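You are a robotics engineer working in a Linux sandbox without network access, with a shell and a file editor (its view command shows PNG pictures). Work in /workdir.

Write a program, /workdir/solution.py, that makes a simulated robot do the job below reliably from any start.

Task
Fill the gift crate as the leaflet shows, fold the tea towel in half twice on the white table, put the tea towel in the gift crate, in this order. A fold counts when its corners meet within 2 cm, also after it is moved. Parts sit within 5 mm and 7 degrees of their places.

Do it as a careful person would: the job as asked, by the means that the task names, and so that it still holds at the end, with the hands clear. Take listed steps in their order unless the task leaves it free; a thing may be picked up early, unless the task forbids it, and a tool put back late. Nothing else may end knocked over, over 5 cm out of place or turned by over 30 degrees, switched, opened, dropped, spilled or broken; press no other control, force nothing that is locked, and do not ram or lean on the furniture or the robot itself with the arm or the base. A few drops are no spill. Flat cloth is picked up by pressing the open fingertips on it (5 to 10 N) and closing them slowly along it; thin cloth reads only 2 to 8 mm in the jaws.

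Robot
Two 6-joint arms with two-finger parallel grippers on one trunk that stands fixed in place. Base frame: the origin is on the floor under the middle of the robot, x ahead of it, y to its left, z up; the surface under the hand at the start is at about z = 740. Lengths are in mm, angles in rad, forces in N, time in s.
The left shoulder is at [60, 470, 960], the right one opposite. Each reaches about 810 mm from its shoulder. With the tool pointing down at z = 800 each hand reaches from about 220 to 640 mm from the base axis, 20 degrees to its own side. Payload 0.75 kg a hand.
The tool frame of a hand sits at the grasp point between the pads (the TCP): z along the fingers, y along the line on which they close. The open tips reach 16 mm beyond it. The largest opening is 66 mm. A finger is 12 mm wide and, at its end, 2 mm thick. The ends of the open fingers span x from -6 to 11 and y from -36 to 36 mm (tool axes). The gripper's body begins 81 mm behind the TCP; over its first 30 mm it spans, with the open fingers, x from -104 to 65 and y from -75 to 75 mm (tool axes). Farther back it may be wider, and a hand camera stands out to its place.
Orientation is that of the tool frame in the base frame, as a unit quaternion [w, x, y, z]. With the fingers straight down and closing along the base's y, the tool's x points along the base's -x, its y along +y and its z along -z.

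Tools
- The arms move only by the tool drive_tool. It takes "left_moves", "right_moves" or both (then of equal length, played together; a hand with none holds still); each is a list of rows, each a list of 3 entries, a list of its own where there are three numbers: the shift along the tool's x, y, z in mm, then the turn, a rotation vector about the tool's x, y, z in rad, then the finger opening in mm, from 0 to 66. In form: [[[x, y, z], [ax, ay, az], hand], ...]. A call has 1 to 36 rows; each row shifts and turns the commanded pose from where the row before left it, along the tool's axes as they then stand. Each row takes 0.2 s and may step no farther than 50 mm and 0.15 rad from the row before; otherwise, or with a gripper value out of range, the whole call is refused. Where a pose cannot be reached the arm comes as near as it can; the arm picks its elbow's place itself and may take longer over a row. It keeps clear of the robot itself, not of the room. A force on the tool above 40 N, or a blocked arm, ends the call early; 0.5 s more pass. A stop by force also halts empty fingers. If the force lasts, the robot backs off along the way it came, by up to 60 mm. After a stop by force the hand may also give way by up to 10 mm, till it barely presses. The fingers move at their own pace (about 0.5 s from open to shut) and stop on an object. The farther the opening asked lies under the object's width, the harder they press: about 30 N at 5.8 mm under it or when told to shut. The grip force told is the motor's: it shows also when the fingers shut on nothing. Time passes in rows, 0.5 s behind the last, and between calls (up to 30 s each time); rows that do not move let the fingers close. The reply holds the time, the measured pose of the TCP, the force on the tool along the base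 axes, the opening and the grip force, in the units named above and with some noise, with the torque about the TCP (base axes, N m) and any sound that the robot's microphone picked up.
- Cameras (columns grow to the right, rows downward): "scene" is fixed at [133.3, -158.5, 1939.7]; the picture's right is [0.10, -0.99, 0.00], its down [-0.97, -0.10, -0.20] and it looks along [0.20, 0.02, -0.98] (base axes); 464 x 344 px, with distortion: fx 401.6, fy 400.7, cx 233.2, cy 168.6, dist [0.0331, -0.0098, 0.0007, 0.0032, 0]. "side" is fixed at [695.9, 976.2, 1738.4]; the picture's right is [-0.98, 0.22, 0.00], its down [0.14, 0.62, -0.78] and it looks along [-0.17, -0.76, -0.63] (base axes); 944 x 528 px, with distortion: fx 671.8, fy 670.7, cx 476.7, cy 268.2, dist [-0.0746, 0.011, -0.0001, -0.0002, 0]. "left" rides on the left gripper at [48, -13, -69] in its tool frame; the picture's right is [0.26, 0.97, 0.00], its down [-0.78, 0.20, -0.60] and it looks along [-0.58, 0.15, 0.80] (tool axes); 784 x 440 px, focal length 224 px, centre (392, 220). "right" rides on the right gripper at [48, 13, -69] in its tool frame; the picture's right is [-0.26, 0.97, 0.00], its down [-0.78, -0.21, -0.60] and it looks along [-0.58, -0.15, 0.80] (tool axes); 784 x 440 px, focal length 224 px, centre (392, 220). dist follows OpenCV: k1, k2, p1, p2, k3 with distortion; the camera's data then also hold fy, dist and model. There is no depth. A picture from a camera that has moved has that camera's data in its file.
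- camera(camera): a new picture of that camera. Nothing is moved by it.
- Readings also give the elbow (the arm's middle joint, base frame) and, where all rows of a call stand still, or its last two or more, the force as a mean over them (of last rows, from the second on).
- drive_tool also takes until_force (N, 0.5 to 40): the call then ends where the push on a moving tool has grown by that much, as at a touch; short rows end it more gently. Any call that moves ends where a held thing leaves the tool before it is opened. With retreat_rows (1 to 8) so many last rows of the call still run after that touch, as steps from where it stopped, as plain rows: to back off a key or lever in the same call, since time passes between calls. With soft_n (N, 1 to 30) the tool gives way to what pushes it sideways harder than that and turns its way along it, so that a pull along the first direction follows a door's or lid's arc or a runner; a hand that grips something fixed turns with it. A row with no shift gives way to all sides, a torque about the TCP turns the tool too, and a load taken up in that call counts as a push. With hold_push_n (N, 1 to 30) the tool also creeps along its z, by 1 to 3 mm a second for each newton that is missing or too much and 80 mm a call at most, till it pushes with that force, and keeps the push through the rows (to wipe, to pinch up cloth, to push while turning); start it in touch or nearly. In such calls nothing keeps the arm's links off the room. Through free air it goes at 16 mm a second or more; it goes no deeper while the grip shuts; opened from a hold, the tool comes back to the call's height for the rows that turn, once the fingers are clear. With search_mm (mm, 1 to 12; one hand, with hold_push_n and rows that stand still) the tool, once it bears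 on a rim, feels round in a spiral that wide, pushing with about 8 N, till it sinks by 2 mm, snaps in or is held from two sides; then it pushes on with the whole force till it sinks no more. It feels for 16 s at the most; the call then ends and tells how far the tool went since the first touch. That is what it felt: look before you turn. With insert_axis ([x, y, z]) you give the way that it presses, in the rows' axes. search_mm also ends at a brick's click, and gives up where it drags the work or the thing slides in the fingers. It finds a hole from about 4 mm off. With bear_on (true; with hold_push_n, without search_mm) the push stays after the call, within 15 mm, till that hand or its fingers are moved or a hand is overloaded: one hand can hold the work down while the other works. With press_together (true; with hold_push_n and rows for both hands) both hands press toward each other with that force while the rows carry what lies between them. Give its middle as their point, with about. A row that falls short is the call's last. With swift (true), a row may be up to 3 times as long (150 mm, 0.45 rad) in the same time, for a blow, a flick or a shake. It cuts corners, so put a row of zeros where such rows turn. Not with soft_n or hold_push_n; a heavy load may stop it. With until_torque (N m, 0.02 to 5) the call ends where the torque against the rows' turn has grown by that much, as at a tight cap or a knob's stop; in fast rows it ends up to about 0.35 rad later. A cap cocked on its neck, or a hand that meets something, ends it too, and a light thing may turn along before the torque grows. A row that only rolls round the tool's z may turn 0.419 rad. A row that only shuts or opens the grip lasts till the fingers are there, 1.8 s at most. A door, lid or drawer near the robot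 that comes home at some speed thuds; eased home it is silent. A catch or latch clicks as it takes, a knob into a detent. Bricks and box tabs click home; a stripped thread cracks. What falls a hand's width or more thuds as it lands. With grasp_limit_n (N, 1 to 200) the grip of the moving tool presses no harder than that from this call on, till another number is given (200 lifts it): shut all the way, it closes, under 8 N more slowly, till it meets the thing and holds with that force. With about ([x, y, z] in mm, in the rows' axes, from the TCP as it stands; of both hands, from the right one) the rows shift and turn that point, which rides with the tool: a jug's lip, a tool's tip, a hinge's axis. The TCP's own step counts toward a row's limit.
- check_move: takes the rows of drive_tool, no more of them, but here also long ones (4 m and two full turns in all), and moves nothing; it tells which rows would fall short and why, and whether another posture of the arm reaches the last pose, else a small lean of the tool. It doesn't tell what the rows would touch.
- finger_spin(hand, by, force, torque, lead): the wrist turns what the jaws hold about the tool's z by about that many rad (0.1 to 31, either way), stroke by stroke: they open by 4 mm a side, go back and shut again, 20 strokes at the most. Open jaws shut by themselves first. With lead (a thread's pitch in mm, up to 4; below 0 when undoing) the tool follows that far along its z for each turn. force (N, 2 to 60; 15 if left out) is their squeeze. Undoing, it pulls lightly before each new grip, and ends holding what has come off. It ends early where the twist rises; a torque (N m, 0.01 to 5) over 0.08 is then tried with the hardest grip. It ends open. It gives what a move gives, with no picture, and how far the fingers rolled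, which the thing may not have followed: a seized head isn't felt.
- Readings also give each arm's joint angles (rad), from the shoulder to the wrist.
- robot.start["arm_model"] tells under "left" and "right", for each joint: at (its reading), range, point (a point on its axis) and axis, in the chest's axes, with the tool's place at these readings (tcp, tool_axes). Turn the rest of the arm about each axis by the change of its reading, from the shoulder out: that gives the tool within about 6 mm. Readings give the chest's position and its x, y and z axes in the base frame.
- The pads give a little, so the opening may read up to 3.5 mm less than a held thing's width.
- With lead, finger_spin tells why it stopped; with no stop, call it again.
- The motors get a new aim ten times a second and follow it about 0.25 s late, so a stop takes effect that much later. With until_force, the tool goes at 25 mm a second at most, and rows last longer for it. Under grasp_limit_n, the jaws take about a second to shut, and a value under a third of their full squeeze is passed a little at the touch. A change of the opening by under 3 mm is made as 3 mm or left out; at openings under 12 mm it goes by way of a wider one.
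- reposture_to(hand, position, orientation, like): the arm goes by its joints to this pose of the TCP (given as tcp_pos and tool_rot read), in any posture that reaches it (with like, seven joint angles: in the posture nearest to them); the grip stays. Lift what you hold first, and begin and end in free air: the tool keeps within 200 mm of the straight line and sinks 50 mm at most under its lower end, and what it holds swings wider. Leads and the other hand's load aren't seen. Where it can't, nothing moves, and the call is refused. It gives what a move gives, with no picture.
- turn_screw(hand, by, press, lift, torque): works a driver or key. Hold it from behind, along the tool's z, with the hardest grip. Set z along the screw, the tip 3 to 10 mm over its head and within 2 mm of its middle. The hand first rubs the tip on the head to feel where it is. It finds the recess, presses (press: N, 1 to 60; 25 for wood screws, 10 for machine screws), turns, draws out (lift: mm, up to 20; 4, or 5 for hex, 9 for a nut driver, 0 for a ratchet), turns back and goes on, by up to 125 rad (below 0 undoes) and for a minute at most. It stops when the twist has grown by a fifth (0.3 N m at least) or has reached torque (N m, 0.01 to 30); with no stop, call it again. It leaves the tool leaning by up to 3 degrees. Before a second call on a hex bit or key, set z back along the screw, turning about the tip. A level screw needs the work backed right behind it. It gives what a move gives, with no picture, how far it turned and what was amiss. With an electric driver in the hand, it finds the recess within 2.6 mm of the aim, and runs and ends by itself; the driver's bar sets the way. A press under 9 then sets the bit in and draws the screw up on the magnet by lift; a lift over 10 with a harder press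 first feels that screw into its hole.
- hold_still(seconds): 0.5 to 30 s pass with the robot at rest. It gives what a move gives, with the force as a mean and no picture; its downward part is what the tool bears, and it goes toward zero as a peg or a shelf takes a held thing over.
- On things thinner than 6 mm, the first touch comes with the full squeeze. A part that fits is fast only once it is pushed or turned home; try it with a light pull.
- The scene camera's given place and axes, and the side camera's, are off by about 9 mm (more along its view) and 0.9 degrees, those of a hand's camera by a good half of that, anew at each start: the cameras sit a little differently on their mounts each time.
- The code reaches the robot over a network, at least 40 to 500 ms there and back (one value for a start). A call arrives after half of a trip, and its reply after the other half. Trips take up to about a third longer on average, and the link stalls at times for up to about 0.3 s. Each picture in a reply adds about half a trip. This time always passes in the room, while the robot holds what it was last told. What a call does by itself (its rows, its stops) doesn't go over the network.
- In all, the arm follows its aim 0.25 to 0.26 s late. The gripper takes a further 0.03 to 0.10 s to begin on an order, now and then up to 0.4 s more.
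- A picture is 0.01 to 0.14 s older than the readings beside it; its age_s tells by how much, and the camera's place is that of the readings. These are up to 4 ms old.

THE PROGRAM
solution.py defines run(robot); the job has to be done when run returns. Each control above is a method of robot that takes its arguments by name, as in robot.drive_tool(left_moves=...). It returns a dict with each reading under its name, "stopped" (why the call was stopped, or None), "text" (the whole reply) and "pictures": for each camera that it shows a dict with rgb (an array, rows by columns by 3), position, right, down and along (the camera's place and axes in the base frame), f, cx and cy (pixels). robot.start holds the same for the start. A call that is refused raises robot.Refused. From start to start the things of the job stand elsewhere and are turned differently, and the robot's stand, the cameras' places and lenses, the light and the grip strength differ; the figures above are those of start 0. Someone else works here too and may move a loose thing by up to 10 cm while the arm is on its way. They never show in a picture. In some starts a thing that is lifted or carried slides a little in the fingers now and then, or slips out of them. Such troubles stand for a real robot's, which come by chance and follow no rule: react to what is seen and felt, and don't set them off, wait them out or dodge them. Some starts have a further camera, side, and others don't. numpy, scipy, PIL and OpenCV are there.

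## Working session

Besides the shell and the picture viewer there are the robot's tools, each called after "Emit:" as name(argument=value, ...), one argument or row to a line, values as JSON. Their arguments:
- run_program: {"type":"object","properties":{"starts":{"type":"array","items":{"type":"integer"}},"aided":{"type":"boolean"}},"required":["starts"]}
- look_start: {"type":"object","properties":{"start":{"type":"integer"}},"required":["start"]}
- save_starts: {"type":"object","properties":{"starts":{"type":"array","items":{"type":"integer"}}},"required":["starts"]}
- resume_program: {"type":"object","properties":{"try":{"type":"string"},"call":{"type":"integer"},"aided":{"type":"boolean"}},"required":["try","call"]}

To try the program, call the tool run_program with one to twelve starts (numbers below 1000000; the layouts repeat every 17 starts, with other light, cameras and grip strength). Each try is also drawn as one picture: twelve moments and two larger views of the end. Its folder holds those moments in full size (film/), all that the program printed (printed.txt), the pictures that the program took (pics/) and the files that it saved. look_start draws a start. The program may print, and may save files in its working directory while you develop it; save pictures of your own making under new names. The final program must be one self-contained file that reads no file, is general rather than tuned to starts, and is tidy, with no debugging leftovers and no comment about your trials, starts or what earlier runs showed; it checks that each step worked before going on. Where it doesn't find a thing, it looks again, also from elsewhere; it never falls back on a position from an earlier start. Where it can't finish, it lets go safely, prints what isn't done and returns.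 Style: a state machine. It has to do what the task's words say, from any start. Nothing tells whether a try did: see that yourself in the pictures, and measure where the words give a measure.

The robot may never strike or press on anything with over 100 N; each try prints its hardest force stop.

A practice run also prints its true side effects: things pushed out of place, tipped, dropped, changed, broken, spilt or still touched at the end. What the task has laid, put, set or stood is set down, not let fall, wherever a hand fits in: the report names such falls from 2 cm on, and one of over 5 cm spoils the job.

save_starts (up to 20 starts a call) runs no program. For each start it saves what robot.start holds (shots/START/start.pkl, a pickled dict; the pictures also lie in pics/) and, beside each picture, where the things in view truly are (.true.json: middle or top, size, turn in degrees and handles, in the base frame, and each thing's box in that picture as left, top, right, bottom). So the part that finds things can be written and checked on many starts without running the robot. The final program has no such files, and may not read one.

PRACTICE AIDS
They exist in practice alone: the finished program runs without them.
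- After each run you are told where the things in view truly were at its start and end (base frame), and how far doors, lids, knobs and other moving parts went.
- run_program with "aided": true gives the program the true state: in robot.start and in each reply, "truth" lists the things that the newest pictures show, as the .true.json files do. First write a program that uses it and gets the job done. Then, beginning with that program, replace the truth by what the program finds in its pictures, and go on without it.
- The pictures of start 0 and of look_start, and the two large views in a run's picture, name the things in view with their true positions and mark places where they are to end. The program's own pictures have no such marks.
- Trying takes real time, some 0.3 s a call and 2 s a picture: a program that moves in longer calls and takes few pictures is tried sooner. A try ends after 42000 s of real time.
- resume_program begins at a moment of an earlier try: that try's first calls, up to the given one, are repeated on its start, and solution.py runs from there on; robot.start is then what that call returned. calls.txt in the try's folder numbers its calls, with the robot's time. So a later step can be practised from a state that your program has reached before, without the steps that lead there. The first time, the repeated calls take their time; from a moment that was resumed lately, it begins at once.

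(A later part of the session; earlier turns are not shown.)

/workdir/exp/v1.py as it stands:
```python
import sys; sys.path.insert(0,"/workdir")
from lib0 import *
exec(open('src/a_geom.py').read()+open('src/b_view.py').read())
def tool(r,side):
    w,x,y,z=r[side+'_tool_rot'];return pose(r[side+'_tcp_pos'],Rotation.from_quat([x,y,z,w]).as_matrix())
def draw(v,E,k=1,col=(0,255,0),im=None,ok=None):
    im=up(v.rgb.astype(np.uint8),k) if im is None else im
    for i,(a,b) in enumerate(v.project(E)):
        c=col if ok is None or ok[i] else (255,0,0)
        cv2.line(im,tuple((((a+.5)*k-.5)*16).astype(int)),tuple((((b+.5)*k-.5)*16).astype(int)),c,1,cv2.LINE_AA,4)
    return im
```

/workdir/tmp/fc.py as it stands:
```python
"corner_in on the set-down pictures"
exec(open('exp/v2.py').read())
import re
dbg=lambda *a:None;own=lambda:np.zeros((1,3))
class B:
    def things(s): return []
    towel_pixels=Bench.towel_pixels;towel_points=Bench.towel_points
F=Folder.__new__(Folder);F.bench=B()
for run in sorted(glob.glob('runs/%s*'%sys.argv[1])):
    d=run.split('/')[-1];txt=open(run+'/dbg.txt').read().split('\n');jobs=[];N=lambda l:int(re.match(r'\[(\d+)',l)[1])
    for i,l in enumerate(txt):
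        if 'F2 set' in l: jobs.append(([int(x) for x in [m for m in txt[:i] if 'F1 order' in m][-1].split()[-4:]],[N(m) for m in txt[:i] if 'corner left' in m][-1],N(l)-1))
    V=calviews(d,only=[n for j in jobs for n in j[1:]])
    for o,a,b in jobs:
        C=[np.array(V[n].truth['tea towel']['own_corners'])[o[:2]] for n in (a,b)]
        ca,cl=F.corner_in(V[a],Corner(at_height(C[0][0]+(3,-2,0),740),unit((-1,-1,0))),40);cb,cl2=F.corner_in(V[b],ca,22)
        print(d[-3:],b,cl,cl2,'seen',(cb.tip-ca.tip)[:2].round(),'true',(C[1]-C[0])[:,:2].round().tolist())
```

```bash
cd /workdir; cat src/f_plan.py src/g_bench.py
```

```text
# --------------------------------------------------------------------------
# The parts of the crate as the leaflet shows them, and the ways to hold them
# --------------------------------------------------------------------------

ROUND = [level((0, 0, 0), k * math.pi / 12) for k in range(24)]
QUARTERS, TWOFOLD = ROUND[::6], ROUND[::12]


class Grip:
    """A tool pose in a part's frame, with the fingertips `depth` beyond a point of the part."""

    def __init__(self, point, yaw, lean, width, cost=0.0, final=True, depth=6.0):
        R = downward(yaw * DEG, lean * DEG)
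        self.tool = pose(point - R @ (TIP - depth * UP), R)
        self.width, self.cost, self.final = width, cost, final
        self.wide, self.ajar = min(OPEN, width + 30), width + 7
        self.scrapes = False  # whether the fingertips go down to the table

    def fits(self, width):
        return max(self.width - 4.5, 1.2) < width < self.width + 1.3


def lying_grips(model, points, yaws, width, depth):
    """Grips for a part that lies on its side, at points above the table under its middle."""
    grips = [Grip(point, yaw, lean, width, 2 + abs(lean - 15) / 30, False, depth)
             for point, yaw, lean in itertools.product(points, yaws, (-15, 10, 35, 52))]
    for grip in grips:
        grip.tool, grip.wide, grip.scrapes = inv(model.lying) @ grip.tool, min(OPEN, width + 22), model.high[1] < 15
    return grips


class Part:
    """`home` is its place in the crate, reached from `entry` mm above; `turns` leave it looking the same."""

    def __init__(self, name, model, home, entry, turns, grips, wobble=0.012):
        self.name, self.model, self.entry, self.turns = name, model, entry, turns
        self.wobble = wobble  # how far it may lean in its place
        self.home = pose(at_height(home, Crate.FLOOR))
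        self.grips = [grip for grip in grips if clearance(hand(grip.width + 4), grip.tool, [(model, pose())]) > 0.5]
        self.pose = None  # where it stands, if that is known
        self.last = None  # where it was before it went astray
        self.finds = []  # where it has been found since
        self.arm = self.grip = self.in_hand = None
        self.packed, self.retries = False, 0


def leaflet_parts():
    """The divider first, then the jars, then the spoon and the dipper."""
    leans = (-15, 0, 15, 25, 35, 45)
    divider = [Grip((x, 0, 31), 0, lean, 6, abs(lean - 10) / 30 - x / 6, depth=4) for lean in leans for x in (0, -30)]
    divider += [Grip((x, 0, 28), 0, lean, 6, abs(x) / 30, final=False) for x, lean in
                [*itertools.product((-55, -70, -85), (35, 45, 55)), (-100, 25), (70, -35), (85, -20), (100, 0)]]
    jar = [Grip((0, 0, z), 0, lean, 44, abs(lean - 10) / 30 + z / 20) for lean in leans[1:] + (55,) for z in (42, 50)]
    shaft = [(47, 45), (47, 55), (47, 65), (49, 75), (53, 55), (53, 65), (55, 82)]
    spoon = [Grip((0, 0, 92), 0, lean, 4, abs(lean - 30) / 20) for lean in leans]
    spoon += [Grip((0, 0, 90), 90, lean, 20, 5 + abs(lean - 25) / 30) for lean in leans]
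    spoon += [Grip((0, 0, z), yaw, lean, 7, 1 + abs(yaw - 90) / 60) for z, lean in shaft for yaw in range(0, 180, 15)]
    dipper = [Grip((0, 0, 88), 0, lean, 19, abs(lean - 30) / 20) for lean in leans]
    dipper += [Grip((0, 0, z), 0, lean, 7, 1.0, final=False) for z, lean in shaft]
    divider += lying_grips(DIVIDER, [(x, 0, 3) for x in (-75, 0, 75)], (0, 180), 42, 2)
    jar += lying_grips(JARS["red"], [(0, 0, 22.5)], (90, -90), 44, 7)
    spoon += lying_grips(SPOON, [(0, y, 3.5) for y in (15, -5)], (90, -90), 7, 2.5)
    dipper += lying_grips(DIPPER, [(0, 5, 6.5)], (90, -90), 7, 4.5)
    return ([Part("divider", DIVIDER, (0, Crate.SLOT), 34, TWOFOLD, divider)]
            + [Part(colour + " jar", JARS[colour], bay, 42, ROUND, jar) for colour, bay in Crate.BAYS.items()]
            + [Part("spoon", SPOON, Crate.SOCKETS["spoon"], 28, TWOFOLD, spoon, 0.04),
               Part("dipper", DIPPER, Crate.SOCKETS["dipper"], 28, ROUND, dipper, 0.04)])


# --------------------------------------------------------------------------
# Choosing grips and ways that keep clear of everything
# --------------------------------------------------------------------------

# The table, the robot's own stand, the wall and its shelf.
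ROOM = Solid(box((100, -1100, 600), (900, 600, TABLE)), box((-200, -800, 600), (160, 800, 852)),
             box((815, -1100, 600), (950, 1100, 1500)), box((470, -1100, 1380), (950, 1100, 1500)))
STAND = Solid(box((-200, -800, 600), (165, 800, 865)))
MEETINGS = [vec(400, 0, 880), vec(360, -50, 880), vec(360, 50, 880)]


def backed(T, distance):
    return shifted(T, -distance * T[:3, 2])


def reachable(arm, T, d):
    """T shifted by d, or by as much of it as is in reach."""
    ends = [shifted(T, share * d) for share in (1, 0.7, 0.4)]
    return next((end for end in ends if arm.strain(end) < math.inf), ends[-1])


def cheapest(options):
    """The option whose first entry, its cost, is least."""
    return min(options, key=lambda option: option[0], default=(math.inf, None))


def access(arm, part, T, grip, opening, obstacles, heap=()):
    """The cost of the easiest way to reach a part at T with a grip, and the part's pose turned to suit it.

    The hand keeps clear of the obstacles, and if it can, of the heap of cloth.
    """
    options = []
    for turned in (T @ turn for turn in part.turns):
        tool = turned @ grip.tool
        cost = arm.strain(tool)
        if cost < math.inf and apply(tool, hand(opening).points)[:, 2].min() > TABLE - 4 and apply(tool, PALM)[:, 2].min() > TABLE + 7:
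            cost += (arm.strain(shifted(tool, (part.entry + 20) * UP)) + arm.strain(backed(tool, 50))) / 3
            options.append((cost + grip.cost, turned))
    best = (math.inf, None)
    for cost, turned in sorted(options, key=lambda option: option[0]):
        if cost >= best[0]:
            break
        tool = turned @ grip.tool
        stages = [(opening, tool), (opening, backed(tool, 25)), (OPEN, backed(tool, 65))]
        stages += [(grip.width, shifted(tool, height * UP)) for height in (0, 20, 40)]
        room = min(clearance(hand(width), place, obstacles, 12) for width, place in stages)
        if room > 1:
            buried = ramp(clearance(hand(opening), tool, heap, 10), 10, -20)
            best = cheapest([best, (cost + 4 * ramp(room, 12, 1) ** 2 + 8 * buried, turned)])
    return best


def accesses(arm, part, T, obstacles, heap, placing):
    """(cost, grip, turned pose) for each grip with which the part can be picked at T, or placed there."""
    found = [(*access(arm, part, T, grip, grip.ajar if placing else grip.wide, obstacles, heap), grip)
             for grip in part.grips if grip.final or not placing]
    return sorted(((cost, grip, turned) for cost, turned, grip in found if cost < math.inf), key=lambda o: o[0])


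def meeting(part, giver, held, taker, grip):
    """The cost of passing the part from the grip `held` to `grip`, its pose for that, and the taker's turn."""
    best = (math.inf, None, None)
    tilts = [(0, pose())] + [(1.5, pose(R=rot(0.8 * np.cross(UP, held.tool[:3, 2]))))] * int(abs(held.tool[2, 2]) < 0.6)
    places = [(cost + giver.strain(T @ held.tool) + giver.strain(backed(T @ held.tool, 50)) / 3, T)
              for cost, tilt in tilts for T in (pose(point) @ turn @ tilt for point in MEETINGS for turn in ROUND)]
    places = [(cost, T) for cost, T in places if cost < 3 and (T @ held.tool)[2, 2] < 0.05]
    for turn in part.turns[::2 if part.turns is ROUND else 1]:
        tool = turn @ grip.tool
        room = min(clearance(hand(grip.wide), backed(tool, coming), [(hand(held.wide), backed(held.tool, leaving))])
                   for coming, leaving in ((50, 0), (0, 0), (0, 25), (0, 50)))
        if room > 12:
            crowding = 3 * ramp(room, 30, 12) ** 2
            best = cheapest([best] + [(crowding + cost + taker.strain(T @ tool) + taker.strain(backed(T @ tool, 60)) / 3,
                                       T, turn) for cost, T in places if crowding + cost < best[0]])
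    return best


def handover(part, giver, picks, taker, placings):
    """The cheapest (cost, pick, placing, meeting pose, turn) that joins a pick with a placing."""
    best = (math.inf, None)
    pairs = sorted(itertools.product(picks, placings), key=lambda pair: pair[0][0] + pair[1][0])
    for pick, placing in pairs:
        if pick[0] + placing[0] + 1.5 >= best[0]:
            break
        if norm(apply(pick[1].tool, TIP) - apply(placing[1].tool, TIP)) > 25:
            cost, T, turn = meeting(part, giver, pick[1], taker, placing[1])
            best = cheapest([best, (cost + pick[0] + placing[0], pick, placing, T, turn)])
    return best


def route(arm, T, opening, load, obstacles):
    """A path to T, lifted as far as is needed to pass the obstacles. `load` is the part in the hand."""
    shape = hand(round(max(arm.width, opening)))

    def room(tool):
        carried = [(shape, tool)] + ([] if load is None else [(load.model, tool @ load.in_hand)])
        return np.array([min(clearance(*body, [obstacle], 22) for body in carried) for obstacle in obstacles])

    def raised(tool, z):
        inward = unit(at_height(arm.shoulder - tool[:3, 3], 0))
        lifted = [shifted(tool, (z - tool[2, 3]) * (UP + slope * inward)) for slope in (0, 0.4, 1)]
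        return next((above for above in lifted if z > tool[2, 3] and arm.strain(above) < math.inf), tool)
    start = arm.goal
    enough, options = np.minimum(room(start), room(T)) - 2, []
    for lift in (0, 25, 50, 85, 130, 200):
        z = min(start[2, 3], T[2, 3]) + lift
        stops = [start, raised(start, z), raised(T, z), T]
        least = np.min([room(tool) for A, B in zip(stops, stops[1:]) for tool in arm.between(A, B, 30)], 0)
        lack = (np.maximum(enough - least, 0) * (1 + 9 * ramp(least, 12, 0))).sum()
        options.append((lack + lift / 12, stops))
        if lack < 2:
            break
    dbg('  route', arm.side, [round(o[0]) for o in options]) if len(options) > 1 else 0  # DEV
    stops, path = cheapest(options)[1], Path(arm).open(opening)
    for A, B in zip(stops, stops[1:]):
        if A is not B:
            path.swing(B, 100 if load is None else 60)
    return path


def side_look(arm, tool, obstacles):
    """A pose from which the hand's camera sees what lies between the fingertips at `tool` from one side."""
    def cost(T):
        return arm.strain(T) + 20 * ramp(clearance(hand(OPEN), T, obstacles), 25, 5)
    poses = [backed(tool @ pose(TIP, rot(angle * EX)) @ pose(-TIP), 95) for angle in (-0.55, 0.55)]
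    least, T = cheapest((cost(T), T) for T in poses)
    return T if least < 12 else None


def overhead(arm, point, height):
    """A pose from which the hand's camera looks straight down on a point, with the fingers out of the way."""
    options, way = [], heading(point - arm.shoulder)
    for yaw, lean in itertools.product(np.arange(-6, 7) * 0.4, np.arange(-0.3, 0.8, 0.1)):
        R = downward(way + yaw, lean, way)
        T = pose(point + height * UP - R @ arm.camera[:3, 3], R)
        options.append((arm.strain(T) + 30 * (R[2, 0] - 0.24) ** 2 + 3 * R[2, 1] ** 2, T))
    cost, T = cheapest(options)
    return T if cost < 9 else gaze(arm, point, height)


def gaze(arm, point, distance, yaw=0.0, lean=0.25):
    """A pose from which the hand's camera sees a point past the fingers; yaw counts from the arm's own way."""
    options, way = [], heading(point - arm.shoulder)
    for more_lean, less_yaw in itertools.product((0, 0.15, -0.15, 0.3, 0.45, 0.6, 0.75), (1, 0.5, 0)):
        R = downward(way + yaw * less_yaw, lean + more_lean)
        T = pose(point - R @ (vec(48, 0, -69) + distance * unit((-0.2, 0, 1))), R)
        options.append((arm.strain(T) + 3 * abs(more_lean) + 2 * (1 - less_yaw) + 9 * ramp(T[2, 3], 880, 840), T))
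    cost, T = cheapest(options)
    return T if cost < 9 or distance > 700 else gaze(arm, point, distance + 60, yaw, lean)


# --------------------------------------------------------------------------
# The bench: what stands where, and moving and looking among it
# --------------------------------------------------------------------------

WORK_AREA, CELL = ((190, -680), (810, 520)), 3.0
FLOOR = floor_plan(*WORK_AREA, CELL, TABLE)


def near(T, reach):
    return T[:2, 3] - reach, T[:2, 3] + reach


def at_floor(grid, points):
    """The values under points of a grid that is laid out like FLOOR."""
    return sample(grid, (np.asarray(points) - FLOOR[0, 0])[:, 1::-1] / CELL)


def standing(T, z=TABLE):
    return level(at_height(T[:3, 3], z), heading(T[:3, 0]))


def table_edges(view):
    """Where the white table ends toward the robot, and on the left."""
    light = np.nan_to_num(view.read(view.shades.min(-1), FLOOR), nan=-3)
    x, y = FLOOR[:, 0, 0], FLOOR[0, :, 1]
    along_x = np.percentile(light[:, abs(y) < 330], 70, axis=1)
    along_y = np.percentile(light[abs(x - 460) < 150], 70, axis=0)
    rise, fall = (ndimage.gaussian_filter1d(np.exp(profile), 2, order=1) for profile in (along_x, along_y))
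    return x[(rise * (x < 340)).argmax()], y[(fall * (y > 250)).argmin()]


class Bench(Rig):
    def __init__(self, robot):
        super().__init__(robot)
        self.parts = leaflet_parts()
        self.marks = {}  # model: landmark, for the things that stand still
        self.fixtures = {}  # model: pose, for the holder, the leaflet and the block
        self.heap = []  # the room that the crumpled towel takes up, as an obstacle
        self.edges = None  # the table's near x and its left y

    @property
    def crate(self):
        return self.marks[CRATE].pose

    def other(self, arm):
        return self.left if arm is self.right else self.right

    def nearest(self, point):
        return self.left if point[1] > 0 else self.right

    def resting(self, model, T):
        """The pose near T in which a thing stands or lies on the table or the crate's floor; T if it leans on something."""
        middle = model.middle
        ground = TABLE + Crate.FLOOR * (abs(apply(inv(self.crate) @ T, middle)[:2]).max() < Crate.INNER)
        flat = level(at_height(apply(T, middle), ground), heading(T[:3, 2]) + math.pi / 2) @ model.lying
        for still in (standing(T, ground), flat):
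            if still[:3, 2] @ T[:3, 2] > 0.98 and norm(apply(still, middle) - apply(T, middle)) < 7:
                return still
        return T

    def forget(self, part):
        """The part, with its stand, no longer serves as a landmark."""
        self.marks = {model: mark for model, mark in self.marks.items() if part.model not in model.members}

    def load(self, arm):
        return next((part for part in self.parts if part.arm is arm), None)

    def things(self, without=None):
        """The rigid things on the table, each with its pose."""
        found = list(self.fixtures.items())
        found += [(part.model, part.pose) for part in self.parts
                  if part.pose is not None and part is not without and not part.packed]
        if CRATE in self.marks:
            found += [(CRATE, self.crate)] + [(part.model, self.crate @ part.home) for part in self.parts if part.packed]
        return found

    def obstacles(self, without=None):
        return [(ROOM, pose(-5 * UP))] + self.things(without)

    def surroundings(self, arm):
        """All that an arm has to pass: the obstacles, the towel, and the other arm with its load."""
        other = self.other(arm)
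        found, load = self.obstacles() + [(hand(round(other.width)), other.pose)], self.load(other)
        found += [(Solid(other.parts()[-2]), pose())] + self.heap
        return found + ([] if load is None else [(load.model, other.pose @ load.in_hand)])

    def free_space(self, things):
        """For each point of FLOOR, how far it is from these things and from the table's edges."""
        free = ((FLOOR[..., 0] > self.edges[0]) & (FLOOR[..., 1] < self.edges[1])).astype(np.uint8)
        for solid, T in things:
            cells = (apply(T, solid.points) - FLOOR[0, 0])[:, 1::-1] / CELL
            cv2.fillConvexPoly(free, cv2.convexHull(cells.round().astype(np.int32)), 0)
        return ndimage.distance_transform_edt(free) * CELL

    def way(self, arm, T, opening=None):
        return route(arm, T, arm.opening if opening is None else opening, self.load(arm), self.surroundings(arm))

    def go(self, arm, T, opening=None):
        self.move(self.way(arm, T, opening))

    def aside(self, arm):
        """The way to a place where the arm covers nothing."""
        return self.way(arm, pose((280, 690 * arm.outward, 990), downward(0.3 * arm.outward)))

    def park(self):
        self.move(*map(self.aside, self.arms))

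    def make_way(self, arm, T, reach):
        if norm(arm.pose[:3, 3] - T[:3, 3]) < reach:
            self.move(self.aside(arm))

    def squeeze(self, arm, opening):
        self.move(Path(arm).open(opening).wait(1))

    def withdraw(self, arm, d, step=12.0):
        """Go straight by d, as far as that is in reach."""
        self.move(Path(arm).line(reachable(arm, arm.goal, d), step))

    def peek(self, arm, point, distance, yaw=0.0, lean=0.25):
        self.go(arm, gaze(arm, point, distance, yaw, lean), OPEN)
        return self.look(arm)

    def mark(self, model, view, fit):
        self.marks[model] = self.survey.landmark(fit.pose)
        self.sighted(view, self.marks[model], fit)

    def recognise(self, view, model, shift=4.0, turn=0.015):
        """Look for a standing thing where it was, and learn from it. Tells whether it shows there."""
        pivot = None if view.arm is None else pose(view.arm.pose[:3, 3])
        fit = model.fit(view, self.marks[model].pose, shift, turn, pivot)
        seen = fit.merit > 0.5 and fit.used.mean() > (0.15 if model is CRATE else 0.5)
        dbg('  rec', view.arm and view.arm.side, model.colour, len(model.parts), fit.count, fit.merit, g6(fit.x)) if fit.count else 0  # DEV
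        if seen:
            self.sighted(view, self.marks[model], fit)
        return seen

    def observe(self, view, first=None):
        """Learn from all the standing things in a view, beginning with one that may be far off."""
        if view.arm is not None and view.arm.width > 50:
            self.seat_camera(view)
        if first is None or self.recognise(view, first, 7.0, 0.035):
            for model in [model for model in self.marks if model is not first]:
                self.recognise(view, model)

    def views(self, last=None):
        """Views to look for a thing in, each with its area: where it was last, then from above, then from all around."""
        if last is not None:
            yield self.peek(self.nearest(last[:3, 3]), at_height(last[:3, 3], TABLE), 330), near(last, 150)
        self.park()
        yield self.look(), WORK_AREA
        spots = [vec(x, y, TABLE) for x in (620, 380) for y in (330, 110, -110, -330, -550)]
        for spot in spots if last is None else sorted(spots, key=lambda spot: norm(spot - last[:3, 3])):
            seeker = self.nearest(spot)
            self.move(self.aside(self.other(seeker)))
            yield self.peek(seeker, spot, 380), near(pose(spot), 230)

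    def search(self, find):
        """The first view that shows a thing, and the fit in it."""
        for view, area in self.views():
            fit = find(view, *area)
            dbg('  search', view.arm and view.arm.side, fit and fit.merit, fit and fit.pose[:3, 3])  # DEV
            if fit is not None:
                return view, fit
        raise Trouble("it is nowhere to be seen")

    def acquire(self, arm, model, find, distance):
        """First sight of a landmark by a hand whose camera may still be off by some degrees."""
        place = self.marks[model].pose
        for yaw, lean in ((0, 0.1), (0.5, 0.3), (-0.5, 0.3)):
            view = self.peek(arm, place[:3, 3], distance, yaw, lean)
            rough = find(view, *near(place, 90))
            guesses = [place]
            if rough is not None:
                turn = wrap(heading(rough.pose[:3, 0]) - heading(place[:3, 0]), math.pi / 2)
                guesses.append(level(rough.pose[:3, 3], heading(place[:3, 0]) + turn))
            fit = max((model.fit(view, guess, shift, 0.05, pose(pivot[:3, 3])) for guess in guesses
                       for shift, pivot in ((18, arm.pose), (10, guess))), key=lambda fit: fit.merit)
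            dbg('  acquire', arm.side, rough and rough.merit, fit.count, fit.merit, g6(fit.x))  # DEV
            if fit.merit > 0.45 and fit.used.mean() > 0.4:
                return view, fit
        raise Trouble("the hand's camera does not show it")

    def locate_crate(self):
        """Find the crate and which way it faces, and calibrate the right arm on it."""
        def weigh(view, fit):
            pivot = None if view.arm is None else pose(view.arm.pose[:3, 3])
            first = fit.pose @ QUARTERS[-round(heading((inv(mark.first) @ fit.pose)[:3, 0]) / (math.pi / 2))]
            fits = [CRATE.fit(view, first @ turn, 2, 0.008, pivot) for turn in QUARTERS]
            best = max(fits, key=lambda fit: fit.merit)
            dbg('  crate', fit.count, [round(f.merit, 2) for f in fits], g6(fit.x))  # DEV
            if best.merit > 0.5:
                self.sighted(view, mark, best)
            merits[:] += [fit.merit for fit in fits]
            mark.turn = QUARTERS[merits.argmax()]
        self.marks.pop(CRATE, None)
        view, fit = self.search(find_crate)
        mark, merits = self.survey.landmark(fit.pose), np.zeros(4)
        self.marks[CRATE] = mark
        weigh(view, fit)
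        weigh(*self.acquire(self.right, CRATE, find_crate, 330))
        for distance, yaw, lean in ((280, 0.7, 0.5), (250, 1.6, 0.1), (250, -0.6, -0.1), (220, -1.5, 0.5)):
            view = self.peek(self.right, self.crate[:3, 3], distance, yaw, lean)
            self.seat_camera(view)
            weigh(view, CRATE.fit(view, self.crate, 7, 0.035, pose(self.right.pose[:3, 3])))

    def follow_crate(self):
        """See from above whether the crate has been moved."""
        self.park()
        view, before = self.masked(self.look()), self.crate
        fit = find_crate(view, *near(before, 130))
        if fit is not None:
            turned = min((fit.pose @ turn for turn in QUARTERS), key=lambda T: norm(gap(before, T)[3:]))
            dbg('  follow', g6(gap(before, turned)))  # DEV
            if norm(gap(before, turned) * (1, 1, 0, 0, 0, 150)) > 8:
                self.mark(CRATE, view, CRATE.fit(view, standing(turned), (4, 4, 1), 0.012))

    def masked(self, view, without=None, models=()):
        """The view with all the parts hidden that are packed or held, and the things of some models."""
        view = copy.copy(view)
        placed = [apply(T, piece) for model, T in self.things() if model in models for piece in model.parts]
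        for part in self.parts:
            if part is not without and (part.packed or part.arm is not None):
                T = self.crate @ part.home if part.packed else part.arm.pose @ part.in_hand
                placed += [apply(T, piece) for piece in part.model.parts]
        view.hidden = view.hidden | view.cover(placed, 1 if models else 3)
        return view

    def towel_pixels(self, view):
        """The largest patches of red checks in a view, as a mask."""
        jars = view.cover([apply(T, model.points) for model, T in self.things() if model in JARS.values()], 3)
        red = (view.shades @ vec(1, -1.8, 0.8) > 0.11) & (view.shades[..., 0] > -1.9) & (view.hidden | jars == 0)
        labels, count = ndimage.label(red, np.ones((3, 3)))
        sizes = np.r_[0, np.bincount(labels.ravel())[1:]]
        return (ndimage.binary_fill_holes((sizes > max(150, sizes.max() / 6))[labels]) > view.hidden).astype(np.uint8)

    def towel_points(self, view, area=WORK_AREA, cell=CELL, z=TABLE + 2):
        """The points of a level grid that the towel covers."""
        plan = floor_plan(*area, cell, z)
        return plan[sample(255 * self.towel_pixels(view), view.project(plan)) > 127]

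    def look_at_crate(self, arm):
        """A view of the crate, in which it lies exactly where it is thought to stand. Follows it if it has slid."""
        view = self.look(arm)
        bare = self.masked(view)
        fit = CRATE.fit(bare, self.crate, (4, 4, 2), 0.012, pose(arm.pose[:3, 3]))
        dbg('  crate', arm.side, fit.count, fit.merit, g6(fit.x))  # DEV
        if fit.count >= 15 and fit.score > 0.38:
            if arm is self.right and (norm(fit.x[:2]) > 2.5 or abs(fit.x[5]) > 0.012):
                self.mark(CRATE, bare, fit)
            else:
                self.sighted(bare, self.marks[CRATE], fit)
            view.T = bare.T if arm is self.right else self.crate @ inv(fit.pose) @ bare.T
        elif fit.count >= 15 and arm is self.right:
            raise Trouble("the crate is not where it was")
        return view

    def check_load(self, part, *views):
        """Make sure that the hand still holds the part, and measure how."""
        arm = part.arm
        if not part.grip.fits(arm.width):
            raise Trouble("it is not in the fingers")
        belief = Belief(arm.pose @ part.in_hand, (2, 0.6, 2), (0.015, 0.05, 0.015), arm.pose @ pose(TIP - 6 * UP))
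        for view in views or [self.look(arm)]:
            fit = part.model.refit(self.masked(view, part), belief, self.crate if views else None)
            dbg('  load', view.arm.side, part.name, arm.width, fit.count, fit.merit, g6(fit.x), 'err', err(part, fit.pose), rel_err(self, part, fit.pose))  # DEV
            if fit.merit > 0.35 + 0.35 * ramp(norm(fit.x[3:]), 0.06, 0.14):
                belief = fit
        part.in_hand = inv(arm.pose) @ belief.pose
```

```bash
cd /workdir; sed -i 's/^    for o,a,b in jobs:$/    for n in V: V[n].arm=None\n    for o,a,b in jobs:/' tmp/fc.py; timeout 500 python tmp/fc.py 050 2>&1 | tail -30; cat exp/v2.py; cat exp/r1.py | head -80
```

```text
136 445 True True seen [ 5. -4.] true [[3.0, 2.0], [8.0, -1.0]]
136 679 True True seen [ 7. -2.] true [[5.0, -2.0], [4.0, -5.0]]
137 546 True True seen [8. 2.] true [[10.0, 6.0], [13.0, 0.0]]
137 1010 True True seen [0. 2.] true [[0.0, 3.0], [-1.0, 2.0]]
138 453 True True seen [4. 3.] true [[3.0, 1.0], [11.0, 0.0]]
138 740 True True seen [2. 0.] true [[3.0, 0.0], [4.0, -1.0]]
139 471 True True seen [-1.  5.] true [[0.0, 1.0], [0.0, 3.0]]
140 493 True True seen [1. 5.] true [[-1.0, 7.0], [-1.0, 7.0]]
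140 772 True True seen [ 7. -2.] true [[3.0, 2.0], [14.0, 0.0]]
141 512 True True seen [ 5. -4.] true [[2.0, 1.0], [3.0, 2.0]]
141 687 True True seen [3. 0.] true [[4.0, 1.0], [4.0, 2.0]]
142 465 True True seen [0. 5.] true [[3.0, 5.0], [4.0, 4.0]]
142 615 True False seen [0. 0.] true [[14.0, -3.0], [16.0, -3.0]]
143 700 True True seen [2. 5.] true [[4.0, 5.0], [4.0, 5.0]]
143 975 True True seen [4. 4.] true [[7.0, -2.0], [7.0, 1.0]]
144 406 True True seen [1. 0.] true [[0.0, 0.0], [3.0, 2.0]]
144 733 True True seen [ 4. -1.] true [[2.0, 0.0], [5.0, 1.0]]
145 771 True True seen [10.  1.] true [[9.0, 0.0], [9.0, 0.0]]
145 1005 True True seen [-1.  1.] true [[0.0, 1.0], [2.0, -4.0]]
146 413 True True seen [11. -7.] true [[10.0, -6.0], [11.0, -5.0]]
146 590 True True seen [15.  2.] true [[14.0, 2.0], [15.0, 2.0]]
147 445 True True seen [5. 1.] true [[4.0, 3.0], [9.0, 2.0]]
147 865 True True seen [3. 1.] true [[3.0, 0.0], [4.0, 0.0]]
import sys, os; sys.path.insert(0,"/workdir")
from lib0 import *
for _f in sorted(glob.glob('src/*.py')): exec(compile(open(_f).read(),_f,'exec'))
exec('def tool'+open('exp/v1.py').read().split('def tool')[1])
def g6(g): return np.r_[g[:3], g[3:] / DEG].round(1)
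def calviews(d,final=True,only=None):
    "dict n -> calibrated View (with .cam .tool .truth .read)"
    C=pickle.load(open(f'runs/{d}/views.pkl','rb'));out={};th={}
    for n,name,kw,r,t in runlog(d):
        if 'left_tcp_pos' in r:last=r
        for t in r.get('truth') or []: th[t['name']+('_top' if 'top' in t else '')]=t
        if n in C and (only is None or n in only):
            (c,p),=r['pictures'].items();p=dict(p,rgb=rd(f'runs/{d}/'+p['rgb']));v=View(p,C[n][0 if final else 1]);v.picture=p
            v.hidden=np.unpackbits(C[n][2])[:v.hidden.size].reshape(v.hidden.shape)*255;v.cam=c;v.arm=None if c=='scene' else c;v.tool=C[n][3];v.truth=dict(th);v.rd=last;v.n=n;out[n]=v
    return out
def tpose(t,z=740): return pose(at_height(t['centre'],z),rot(t['yaw']*DEG*UP))
def bright(im): return np.clip(im*min(2.5,200/np.percentile(im,90)),0,255).astype(np.uint8)
def rect(v,o,u,w,ur,wr,k,g=10,gamma=1):
    a,b=np.meshgrid(np.arange(ur[0],ur[1],1/k),np.arange(wr[1],wr[0],-1/k))
    px=v.project(o+a[...,None]*u+b[...,None]*w).astype(np.float32)
    im=bright(255*(np.maximum(cv2.remap(v.rgb,px,None,cv2.INTER_CUBIC),0)/255)**gamma)
    for x in range(int(np.ceil(ur[0]/g))*g,ur[1],g): im[::6,int((x-ur[0])*k)]=(0,255,0) if x else (0,0,255); cv2.putText(im,str(x),(int((x-ur[0])*k),10),0,.33,(255,0,255))
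    for y in range(int(np.ceil(wr[0]/g+.01))*g,wr[1],g): im[int((wr[1]-y)*k),::6]=(0,255,0); cv2.putText(im,str(y),(0,int((wr[1]-y)*k)),0,.33,(255,0,255))
    return im

import os
K = int((os.getcwd().split('start') + ['0'])[1] or 0)
CYCLE = [0]; CYCLES = 2
_unroll = Folder.unroll
def loose(self, pinches):
    "no pin: open, push the roll over, walk pats"
    bench = self.bench
    goals, ahead = self.aim(pinches), pinches[self.left].away
    self.play(*glide([Path(arm) for arm in goals], {arm: shifted(T, 6 * UP) for arm, T in goals.items()}, 8))
    bench.settle(*goals, tries=1); self.yaws = {}
    [bench.look(arm) for arm in goals]; dbg('F2 set', *own(), stack())
    self.play(*(Path(a).open(30).by(13 * ahead, 7).by(24 * ahead + 14 * UP, 9).by(55 * UP, 20) for a in goals))
    bench.look(self.left); dbg('F2 opened', stack())
    self.pat({arm: [corner.tip + along * ahead + 25 * corner.inward for along in range(-75, -20, 10)] for arm, corner in zip(bench.arms, self.corners)})
    self.pat({arm: [corner.tip + along * ahead + 12 * corner.inward for along in (-40, -28, -16, -4)] for arm, corner in zip(bench.arms, self.corners)})
def variant():
    global FLAT_PINCHES, SLIT, BRUSH
    i = K + 5 * CYCLE[0]
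    drop = (0, -0.4, -0.8)[i % 3]; FLAT_PINCHES = tuple(p._replace(drop=drop) for p in FLAT_PINCHES)
    SLIT, BRUSH = ((6, 2.5), (6, 5.0), (14, 2.5), (0, 0))[i % 4]
    Folder.unroll = _unroll if SLIT else loose
    dbg('VARIANT', drop, SLIT, BRUSH)
_take_folded, _make_room = Folder.take_folded, Job.make_room
def take_folded(self):
    CYCLE[0] += 1
    if CYCLE[0] < CYCLES: variant(); return State.LIFT_TOWEL
    return _take_folded(self)
def make_room(self): variant(); return _make_room(self)
Folder.take_folded, Job.make_room = take_folded, make_room
```

```bash
cd /workdir; cat src/b_view.py; cat exp/logger.py
```

```text
# --------------------------------------------------------------------------
# Pictures, and fitting the edges of a model to them
# --------------------------------------------------------------------------

TABLE = 740.0
# Direction (degrees) in the plane of log red and log blue over green, its tolerance, and full strength.
HUES = {"red": (2, 13, 0.7), "purple": (66, 18, 0.5), "yellow": (-83, 11, 0.6), "green": (-148, 25, 0.4),
        "wood": (-50, 24, 0.24), "cream": (-80, 35, 0.14)}


def camera_pose(picture):
    axes = np.column_stack([picture["right"], picture["down"], picture["along"]])
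    return pose(picture["position"], Rotation.from_matrix(axes).as_matrix())


def sample(image, pixels, outside=0):
    """Bilinear lookup of an image at an array of pixel places."""
    flat = np.clip(np.nan_to_num(pixels), -1e4, 1e4).astype(np.float32).reshape(-1, 2)
    padded = np.pad(flat, ((0, 512 - len(flat) % 512), (0, 0))).reshape(-1, 512, 2)
    values = cv2.remap(image, padded, None, cv2.INTER_LINEAR, borderValue=(outside,) * 4)
    values = values.reshape((-1,) + image.shape[2:])[:len(flat)]
    return values.reshape(np.shape(pixels)[:-1] + image.shape[2:])


class View:
    """A picture with its camera. `hidden` marks what the robot itself covers."""

    def __init__(self, picture, T=None, tints=None):
        self.tints = [] if tints is None else tints  # how white has looked in this camera's pictures
        self.rgb = np.asarray(picture["rgb"], np.float32)
        self.T = camera_pose(picture) if T is None else T
        self.focal = vec(picture["f"], picture.get("fy", picture["f"]))
        self.centre = vec(picture["cx"], picture["cy"]) - 0.5
        self.dist = np.asarray(picture.get("dist", np.zeros(5)), float)
        self.hidden = np.zeros(self.rgb.shape[:2], np.uint8)

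    @property
    def eye(self):
        return self.T[:3, 3]

    def project(self, points):
        c = (np.asarray(points, float) - self.eye) @ self.T[:3, :3]
        u = np.clip(c[..., :2] / np.maximum(c[..., 2:], 1e-3), -30, 30)
        if self.dist.any():
            k1, k2, p1, p2, k3 = self.dist
            x, y = u[..., :1], u[..., 1:]
            r = np.minimum(x * x + y * y, 1.5)
            skew = np.concatenate([2 * p1 * x * y + p2 * (r + 2 * x * x),
                                   p1 * (r + 2 * y * y) + 2 * p2 * x * y], -1)
            u = u * (1 + r * (k1 + r * (k2 + r * k3))) + skew
        return u * self.focal + self.centre

    def rays(self, pixels):
        u = (np.asarray(pixels, float) - self.centre) / self.focal
        if self.dist.any():
            u = cv2.undistortPoints(u.reshape(-1, 1, 2), np.eye(3), self.dist).reshape(u.shape)
        return unit(np.concatenate([u, np.ones_like(u[..., :1])], -1) @ self.T[:3, :3].T)

    def on_plane(self, pixels, point, normal=UP):
        d = self.rays(pixels)
        return self.eye + d * (((point - self.eye) @ normal) / (d @ normal))[..., None]

    def on_level(self, pixels, z):
        return self.on_plane(pixels, z * UP)

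    def shows(self, points):
        return sample(self.hidden, self.project(points), outside=255) == 0

    def cover(self, parts, margin=0):
        """A mask of the pixels that convex parts take up."""
        mask = np.zeros_like(self.hidden)
        for part in parts:
            depth = (part - self.eye) @ self.T[:3, 2] - 8
            front, back = depth > 0, depth <= 0
            share = depth[front, None] / (depth[front, None] - depth[back])
            cuts = part[front, None] + share[..., None] * (part[back] - part[front, None])
            if front.any():
                pixels = self.project(np.vstack([part[front], cuts.reshape(-1, 3)]))
                hull = cv2.convexHull(np.round(pixels).astype(np.int32))
                cv2.fillConvexPoly(mask, hull, 255)
                cv2.polylines(mask, [hull], True, 255, 2 * margin + 1)
        return mask

    def shades(self):
        """Log colours, counted from the white of the table."""
        spots = floor_plan((260, -250), (620, 400), 6, TABLE).reshape(-1, 3)
        colours = sample(self.rgb, self.project(spots[self.shows(spots)]))
        if len(colours) < 500:
            colours = self.rgb[self.hidden == 0][::20]
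        palest = colours.min(1)
        white = np.median(colours[palest >= np.percentile(palest, 65)], 0)
        self.tints.append(np.log((white + 1) / (white[1] + 1)))
        usual = np.median(self.tints, 0)
        white = (white[1] + 1) * np.exp(np.clip(self.tints[-1], usual - 0.05, usual + 0.05))
        return np.log(cv2.GaussianBlur(self.rgb, (0, 0), 0.6) / white + np.float32(0.04))

    def likeness(self, colour, where=...):
        """For each pixel, from 0 to 1, how much it has one of the HUES."""
        (hue, width, strength), shades = HUES[colour], self.shades[where]
        red, blue = (shades[..., i] - shades[..., 1] for i in (0, 2))
        off = abs(wrap(np.arctan2(blue, red) - hue * DEG)) / DEG
        return ramp(off, 1.6 * width, width) * ramp(np.hypot(red, blue), 0.4 * strength, strength)

    def read(self, image, points):
        """The values of an image of this view at points, not a number where they are out of sight."""
        return sample(np.where(self.hidden, np.nan, image).astype(np.float32), self.project(points), np.nan)


def floor_plan(low, high, cell, z):
    """A level grid of points; the first index runs along x."""
    x, y = np.meshgrid(np.arange(low[0], high[0], cell), np.arange(low[1], high[1], cell), indexing="ij")
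    return np.stack([x, y, np.full(x.shape, z)], -1).astype(float)


def behind_boxes(eye, points, boxes):
    """Which points are covered, seen from the eye, by axis-parallel boxes (low, high corner)."""
    boxes = np.asarray(boxes, float)
    d = (eye - points)[:, None] + 1e-9
    t0 = (boxes[:, 0] + 0.15 - points[:, None]) / d
    t1 = (boxes[:, 1] - 0.15 - points[:, None]) / d
    enter, leave = np.minimum(t0, t1).max(-1), np.maximum(t0, t1).min(-1)
    return ((enter < leave) & (leave > 0) & (enter < 1)).any(1)


def arc(centre, radius, count, first=0.0, last=2 * math.pi):
    """Short edges along a level circle, anticlockwise."""
    angles = np.linspace(first, last, count + 1)
    radius = radius * (1 + (angles[1] - angles[0]) ** 2 / 11)
    p = np.asarray(centre, float) + radius * np.array([toward(a) for a in angles])
    return np.stack([p[:-1], p[1:]], 1)


# How the colour left of an edge differs from that on its right.
ANY = vec(0, 0, 0)
LIGHTER = vec(0.4, 0.4, 0.2)
DARKER = -LIGHTER
WARMER = vec(1.2, 0.3, -1.5)


class EdgeFit:
    """Finds the parameters that lay a model's edges onto those in a picture.

    `edges(x)` gives the edges (n, 2, 3) for parameters x, and `spread` is how far x may
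    lie from zero. The result is `x`, its information matrix `info`, and the `share` of
    the `count` edges in sight that lie on an edge of the picture.
    """

    def __init__(self, view, edges, tones, spread, contrast=0.03):
        self.view, self.edges, self.contrast = view, edges, contrast
        self.spread = np.asarray(spread, float)
        self.x = np.zeros(len(spread))
        self.tones = np.broadcast_to(tones, (len(edges(self.x)), 3))
        self.info = np.zeros((len(spread),) * 2)
        self.share, self.count, self.score = 0.0, 0, 0.0
        self.random = np.random.default_rng(0)
        for scale in (1.0, 0.3):
            if not self.measure(scale):
                return
            self.search(scale)
        for _ in range(2):
            if not self.measure(0.0):
                return
            self.refine()

    def measure(self, scale):
        """Edge strength across each edge in sight, and how the edge moves with x."""
        view, edges = self.view, self.edges(self.x)
        ends = view.project(edges)
        along = ends[:, 1] - ends[:, 0]
        use = view.shows(edges).all(1) & view.shows(edges.mean(1)) & (np.hypot(*along.T) > 0.7)
        self.used, self.count = use, int(use.sum())
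        if self.count < 5:
            self.share = 0.0
            return False
        ends, along = ends[use], along[use]
        left = unit(along[:, ::-1] * (1, -1))
        moved = [view.project(self.edges(self.x + d)[use]).mean(1) for d in np.diag(self.spread * 1e-3)]
        self.slope = ((np.array(moved) - ends.mean(1)) * left).sum(-1).T / 1e-3
        self.reach = int(np.clip(3 * scale * np.linalg.norm(self.slope, axis=1).max(), 0, 70)) + 7
        spots = ends[:, :1] + np.linspace(0.1, 0.9, 7)[:, None] * along[:, None]
        offsets = np.arange(-self.reach, self.reach + 0.1, 0.5)
        spots = spots[:, :, None] + offsets[:, None] * left[:, None, None]
        colours = sample(view.rgb, spots).mean(1)
        covered = ndimage.maximum_filter1d(sample(view.hidden, spots, outside=255).max(1), 7) > 0
        level = ndimage.uniform_filter1d(colours.mean(-1), 41, mode="nearest") + 20
        change = 2 * ndimage.gaussian_filter1d(colours, 1.5, axis=1, order=1) / level[..., None]
        tones = self.tones[use]
        signed = np.einsum("ikc,ic->ik", change, tones)
        either = np.hypot(change @ LIGHTER, change @ WARMER)
        self.strength = np.where(tones.any(1)[:, None], np.maximum(signed, 0), either) * ~covered
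        self.covered = covered
        return True

    def search(self, scale):
        """Annealed random search for the best overall match."""
        merit = self.strength ** 2 / (self.strength ** 2 + (2 * self.contrast) ** 2)
        merit = (merit - 0.7 * ndimage.uniform_filter1d(merit, 25, mode="nearest")) * ~self.covered
        here = self.x / self.spread
        stiffness = self.slope.T @ self.slope / self.count
        rows = np.arange(self.count) * merit.shape[1]
        tries = self.random.normal(size=(4000, len(here))) * scale * 1.2
        tries[0] = 0
        for blur in (4.0, 2.5, 1.6, 1.0, 0.6):
            blur = min(blur, self.reach / 8)
            field = ndimage.gaussian_filter1d(ndimage.maximum_filter1d(merit, 2 * int(blur) + 1), 1.5 * blur)
            jitter = np.linalg.cholesky(np.linalg.inv(stiffness / (0.5 * blur) ** 2 + np.eye(len(here)) * 9))
            for _ in range(2):
                index = np.clip(2 * (tries @ self.slope.T + self.reach) + 0.5, 0, merit.shape[1] - 1)
                score = field.ravel()[index.astype(int) + rows].mean(1) - 0.003 * ((here + tries) ** 2).sum(1)
                best = tries[np.argsort(-score)[:100]]
                offspring = np.repeat(best, 10, 0)
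                tries = np.vstack([best, offspring + self.random.normal(size=offspring.shape) @ jitter.T])
        self.x = (here + best[0]) * self.spread

    def refine(self):
        """Robust least squares on the nearest strong edge."""
        s, rows = self.strength, np.arange(self.count)
        offsets = np.arange(s.shape[1]) / 2 - self.reach
        peaks = (s >= np.roll(s, 1, 1)) & (s > np.roll(s, -1, 1))
        k = np.clip((s * peaks * np.exp(-offsets ** 2 / 8)).argmax(1), 1, s.shape[1] - 2)
        before, top, after = s[rows, k - 1], s[rows, k], s[rows, k + 1]
        found = offsets[k] + np.clip(0.25 * (after - before) / (2 * top - before - after + 1e-9), -0.3, 0.3)
        trust = top ** 2 / (top ** 2 + self.contrast ** 2)
        # Blur lets a thing seem to swell or shrink, which is one more unknown.
        slope, here = np.c_[self.slope, np.full(self.count, 0.3)], np.r_[self.x / self.spread, 0]
        step = np.zeros(len(here))
        for width in (2.0, 1.2, 0.8, 0.6):
            weight = trust / (1 + ((found - slope @ step) / width) ** 2) ** 2 / 0.5 ** 2
            info = (slope.T * weight) @ slope
            step = np.linalg.solve(info + np.eye(len(here)), slope.T @ (weight * found) - here)
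        self.x = (here + step)[:-1] * self.spread
        info = info - np.outer(info[-1], info[-1]) / (info[-1, -1] + 1)
        self.info = info[:-1, :-1] / np.outer(self.spread, self.spread)
        self.miss = found - slope @ step
        self.matched = (abs(self.miss) < 1.0) & (top > 0.6 * self.contrast)
        self.share = float(self.matched.mean())
        self.score = float((trust * np.exp(-self.miss ** 2)).mean())

import pickle as _pk, time as _time
np.set_printoptions(precision=2, suppress=True, linewidth=200)
class _Log:
    def __init__(s, robot):
        s._r = robot; s.start = robot.start; s.Refused = robot.Refused; s.n = 0
        s.f = open('log.pkl', 'wb'); s.t0 = _time.time(); s.truth = {}; s.now = 0
        import os; os.makedirs('im', exist_ok=True)
        s._put('start', {}, robot.start)
    def _put(s, name, kw, r):
        d = dict(r); d['pictures'] = {}
        s.now = r.get('time_s', s.now)
        for t in r.get('truth') or []: s.truth[t['name'] + ('_top' if 'top' in t else '')] = t
        for c, p in (r.get('pictures') or {}).items():
            fn = 'im/%03d_%s.png' % (s.n, c); cv2.imwrite(fn, np.ascontiguousarray(p['rgb'][..., ::-1]))
            d['pictures'][c] = dict(p, rgb=fn)
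        _pk.dump((s.n, name, kw, d, _time.time() - s.t0), s.f); s.f.flush()
    def __getattr__(s, name):
        def call(**kw):
            r = getattr(s._r, name)(**kw); s.n += 1; s._put(name, kw, r); return r
        return call
_run = run
def run(robot):
    global LOG
    LOG = _Log(robot); print('began', _time.strftime('%H:%M:%S'))
    try: _run(LOG)
    finally: print('ended', _time.strftime('%H:%M:%S'), 'real', round(_time.time() - LOG.t0), 'cpu', round(_time.process_time()), 'sim', LOG.now)
_dbg = None
def dbg(*a):
    global _dbg
    if _dbg is None: _dbg = open('dbg.txt', 'w')
    print('[%d %.0fs]' % (LOG.n, LOG.now), *[round(float(x), 2) if isinstance(x, (float, np.floating)) else x for x in a], file=_dbg, flush=True)
_views = []
_look = Rig.look
def _look2(self, arm=None, alone=False):
    v = _look(self, arm, alone); v.n = LOG.n
    _views.append((LOG.n, v.placed, v.owner, v.T.copy(), np.packbits(v.hidden > 0), None if arm is None else arm.pose)); return v
Rig.look = _look2
_run2 = run
def run(robot):
    try: _run2(robot)
    finally: _pk.dump({n: (pl(o.error), T, h, P) for n, pl, o, T, h, P in _views}, open('views.pkl', 'wb'))
```

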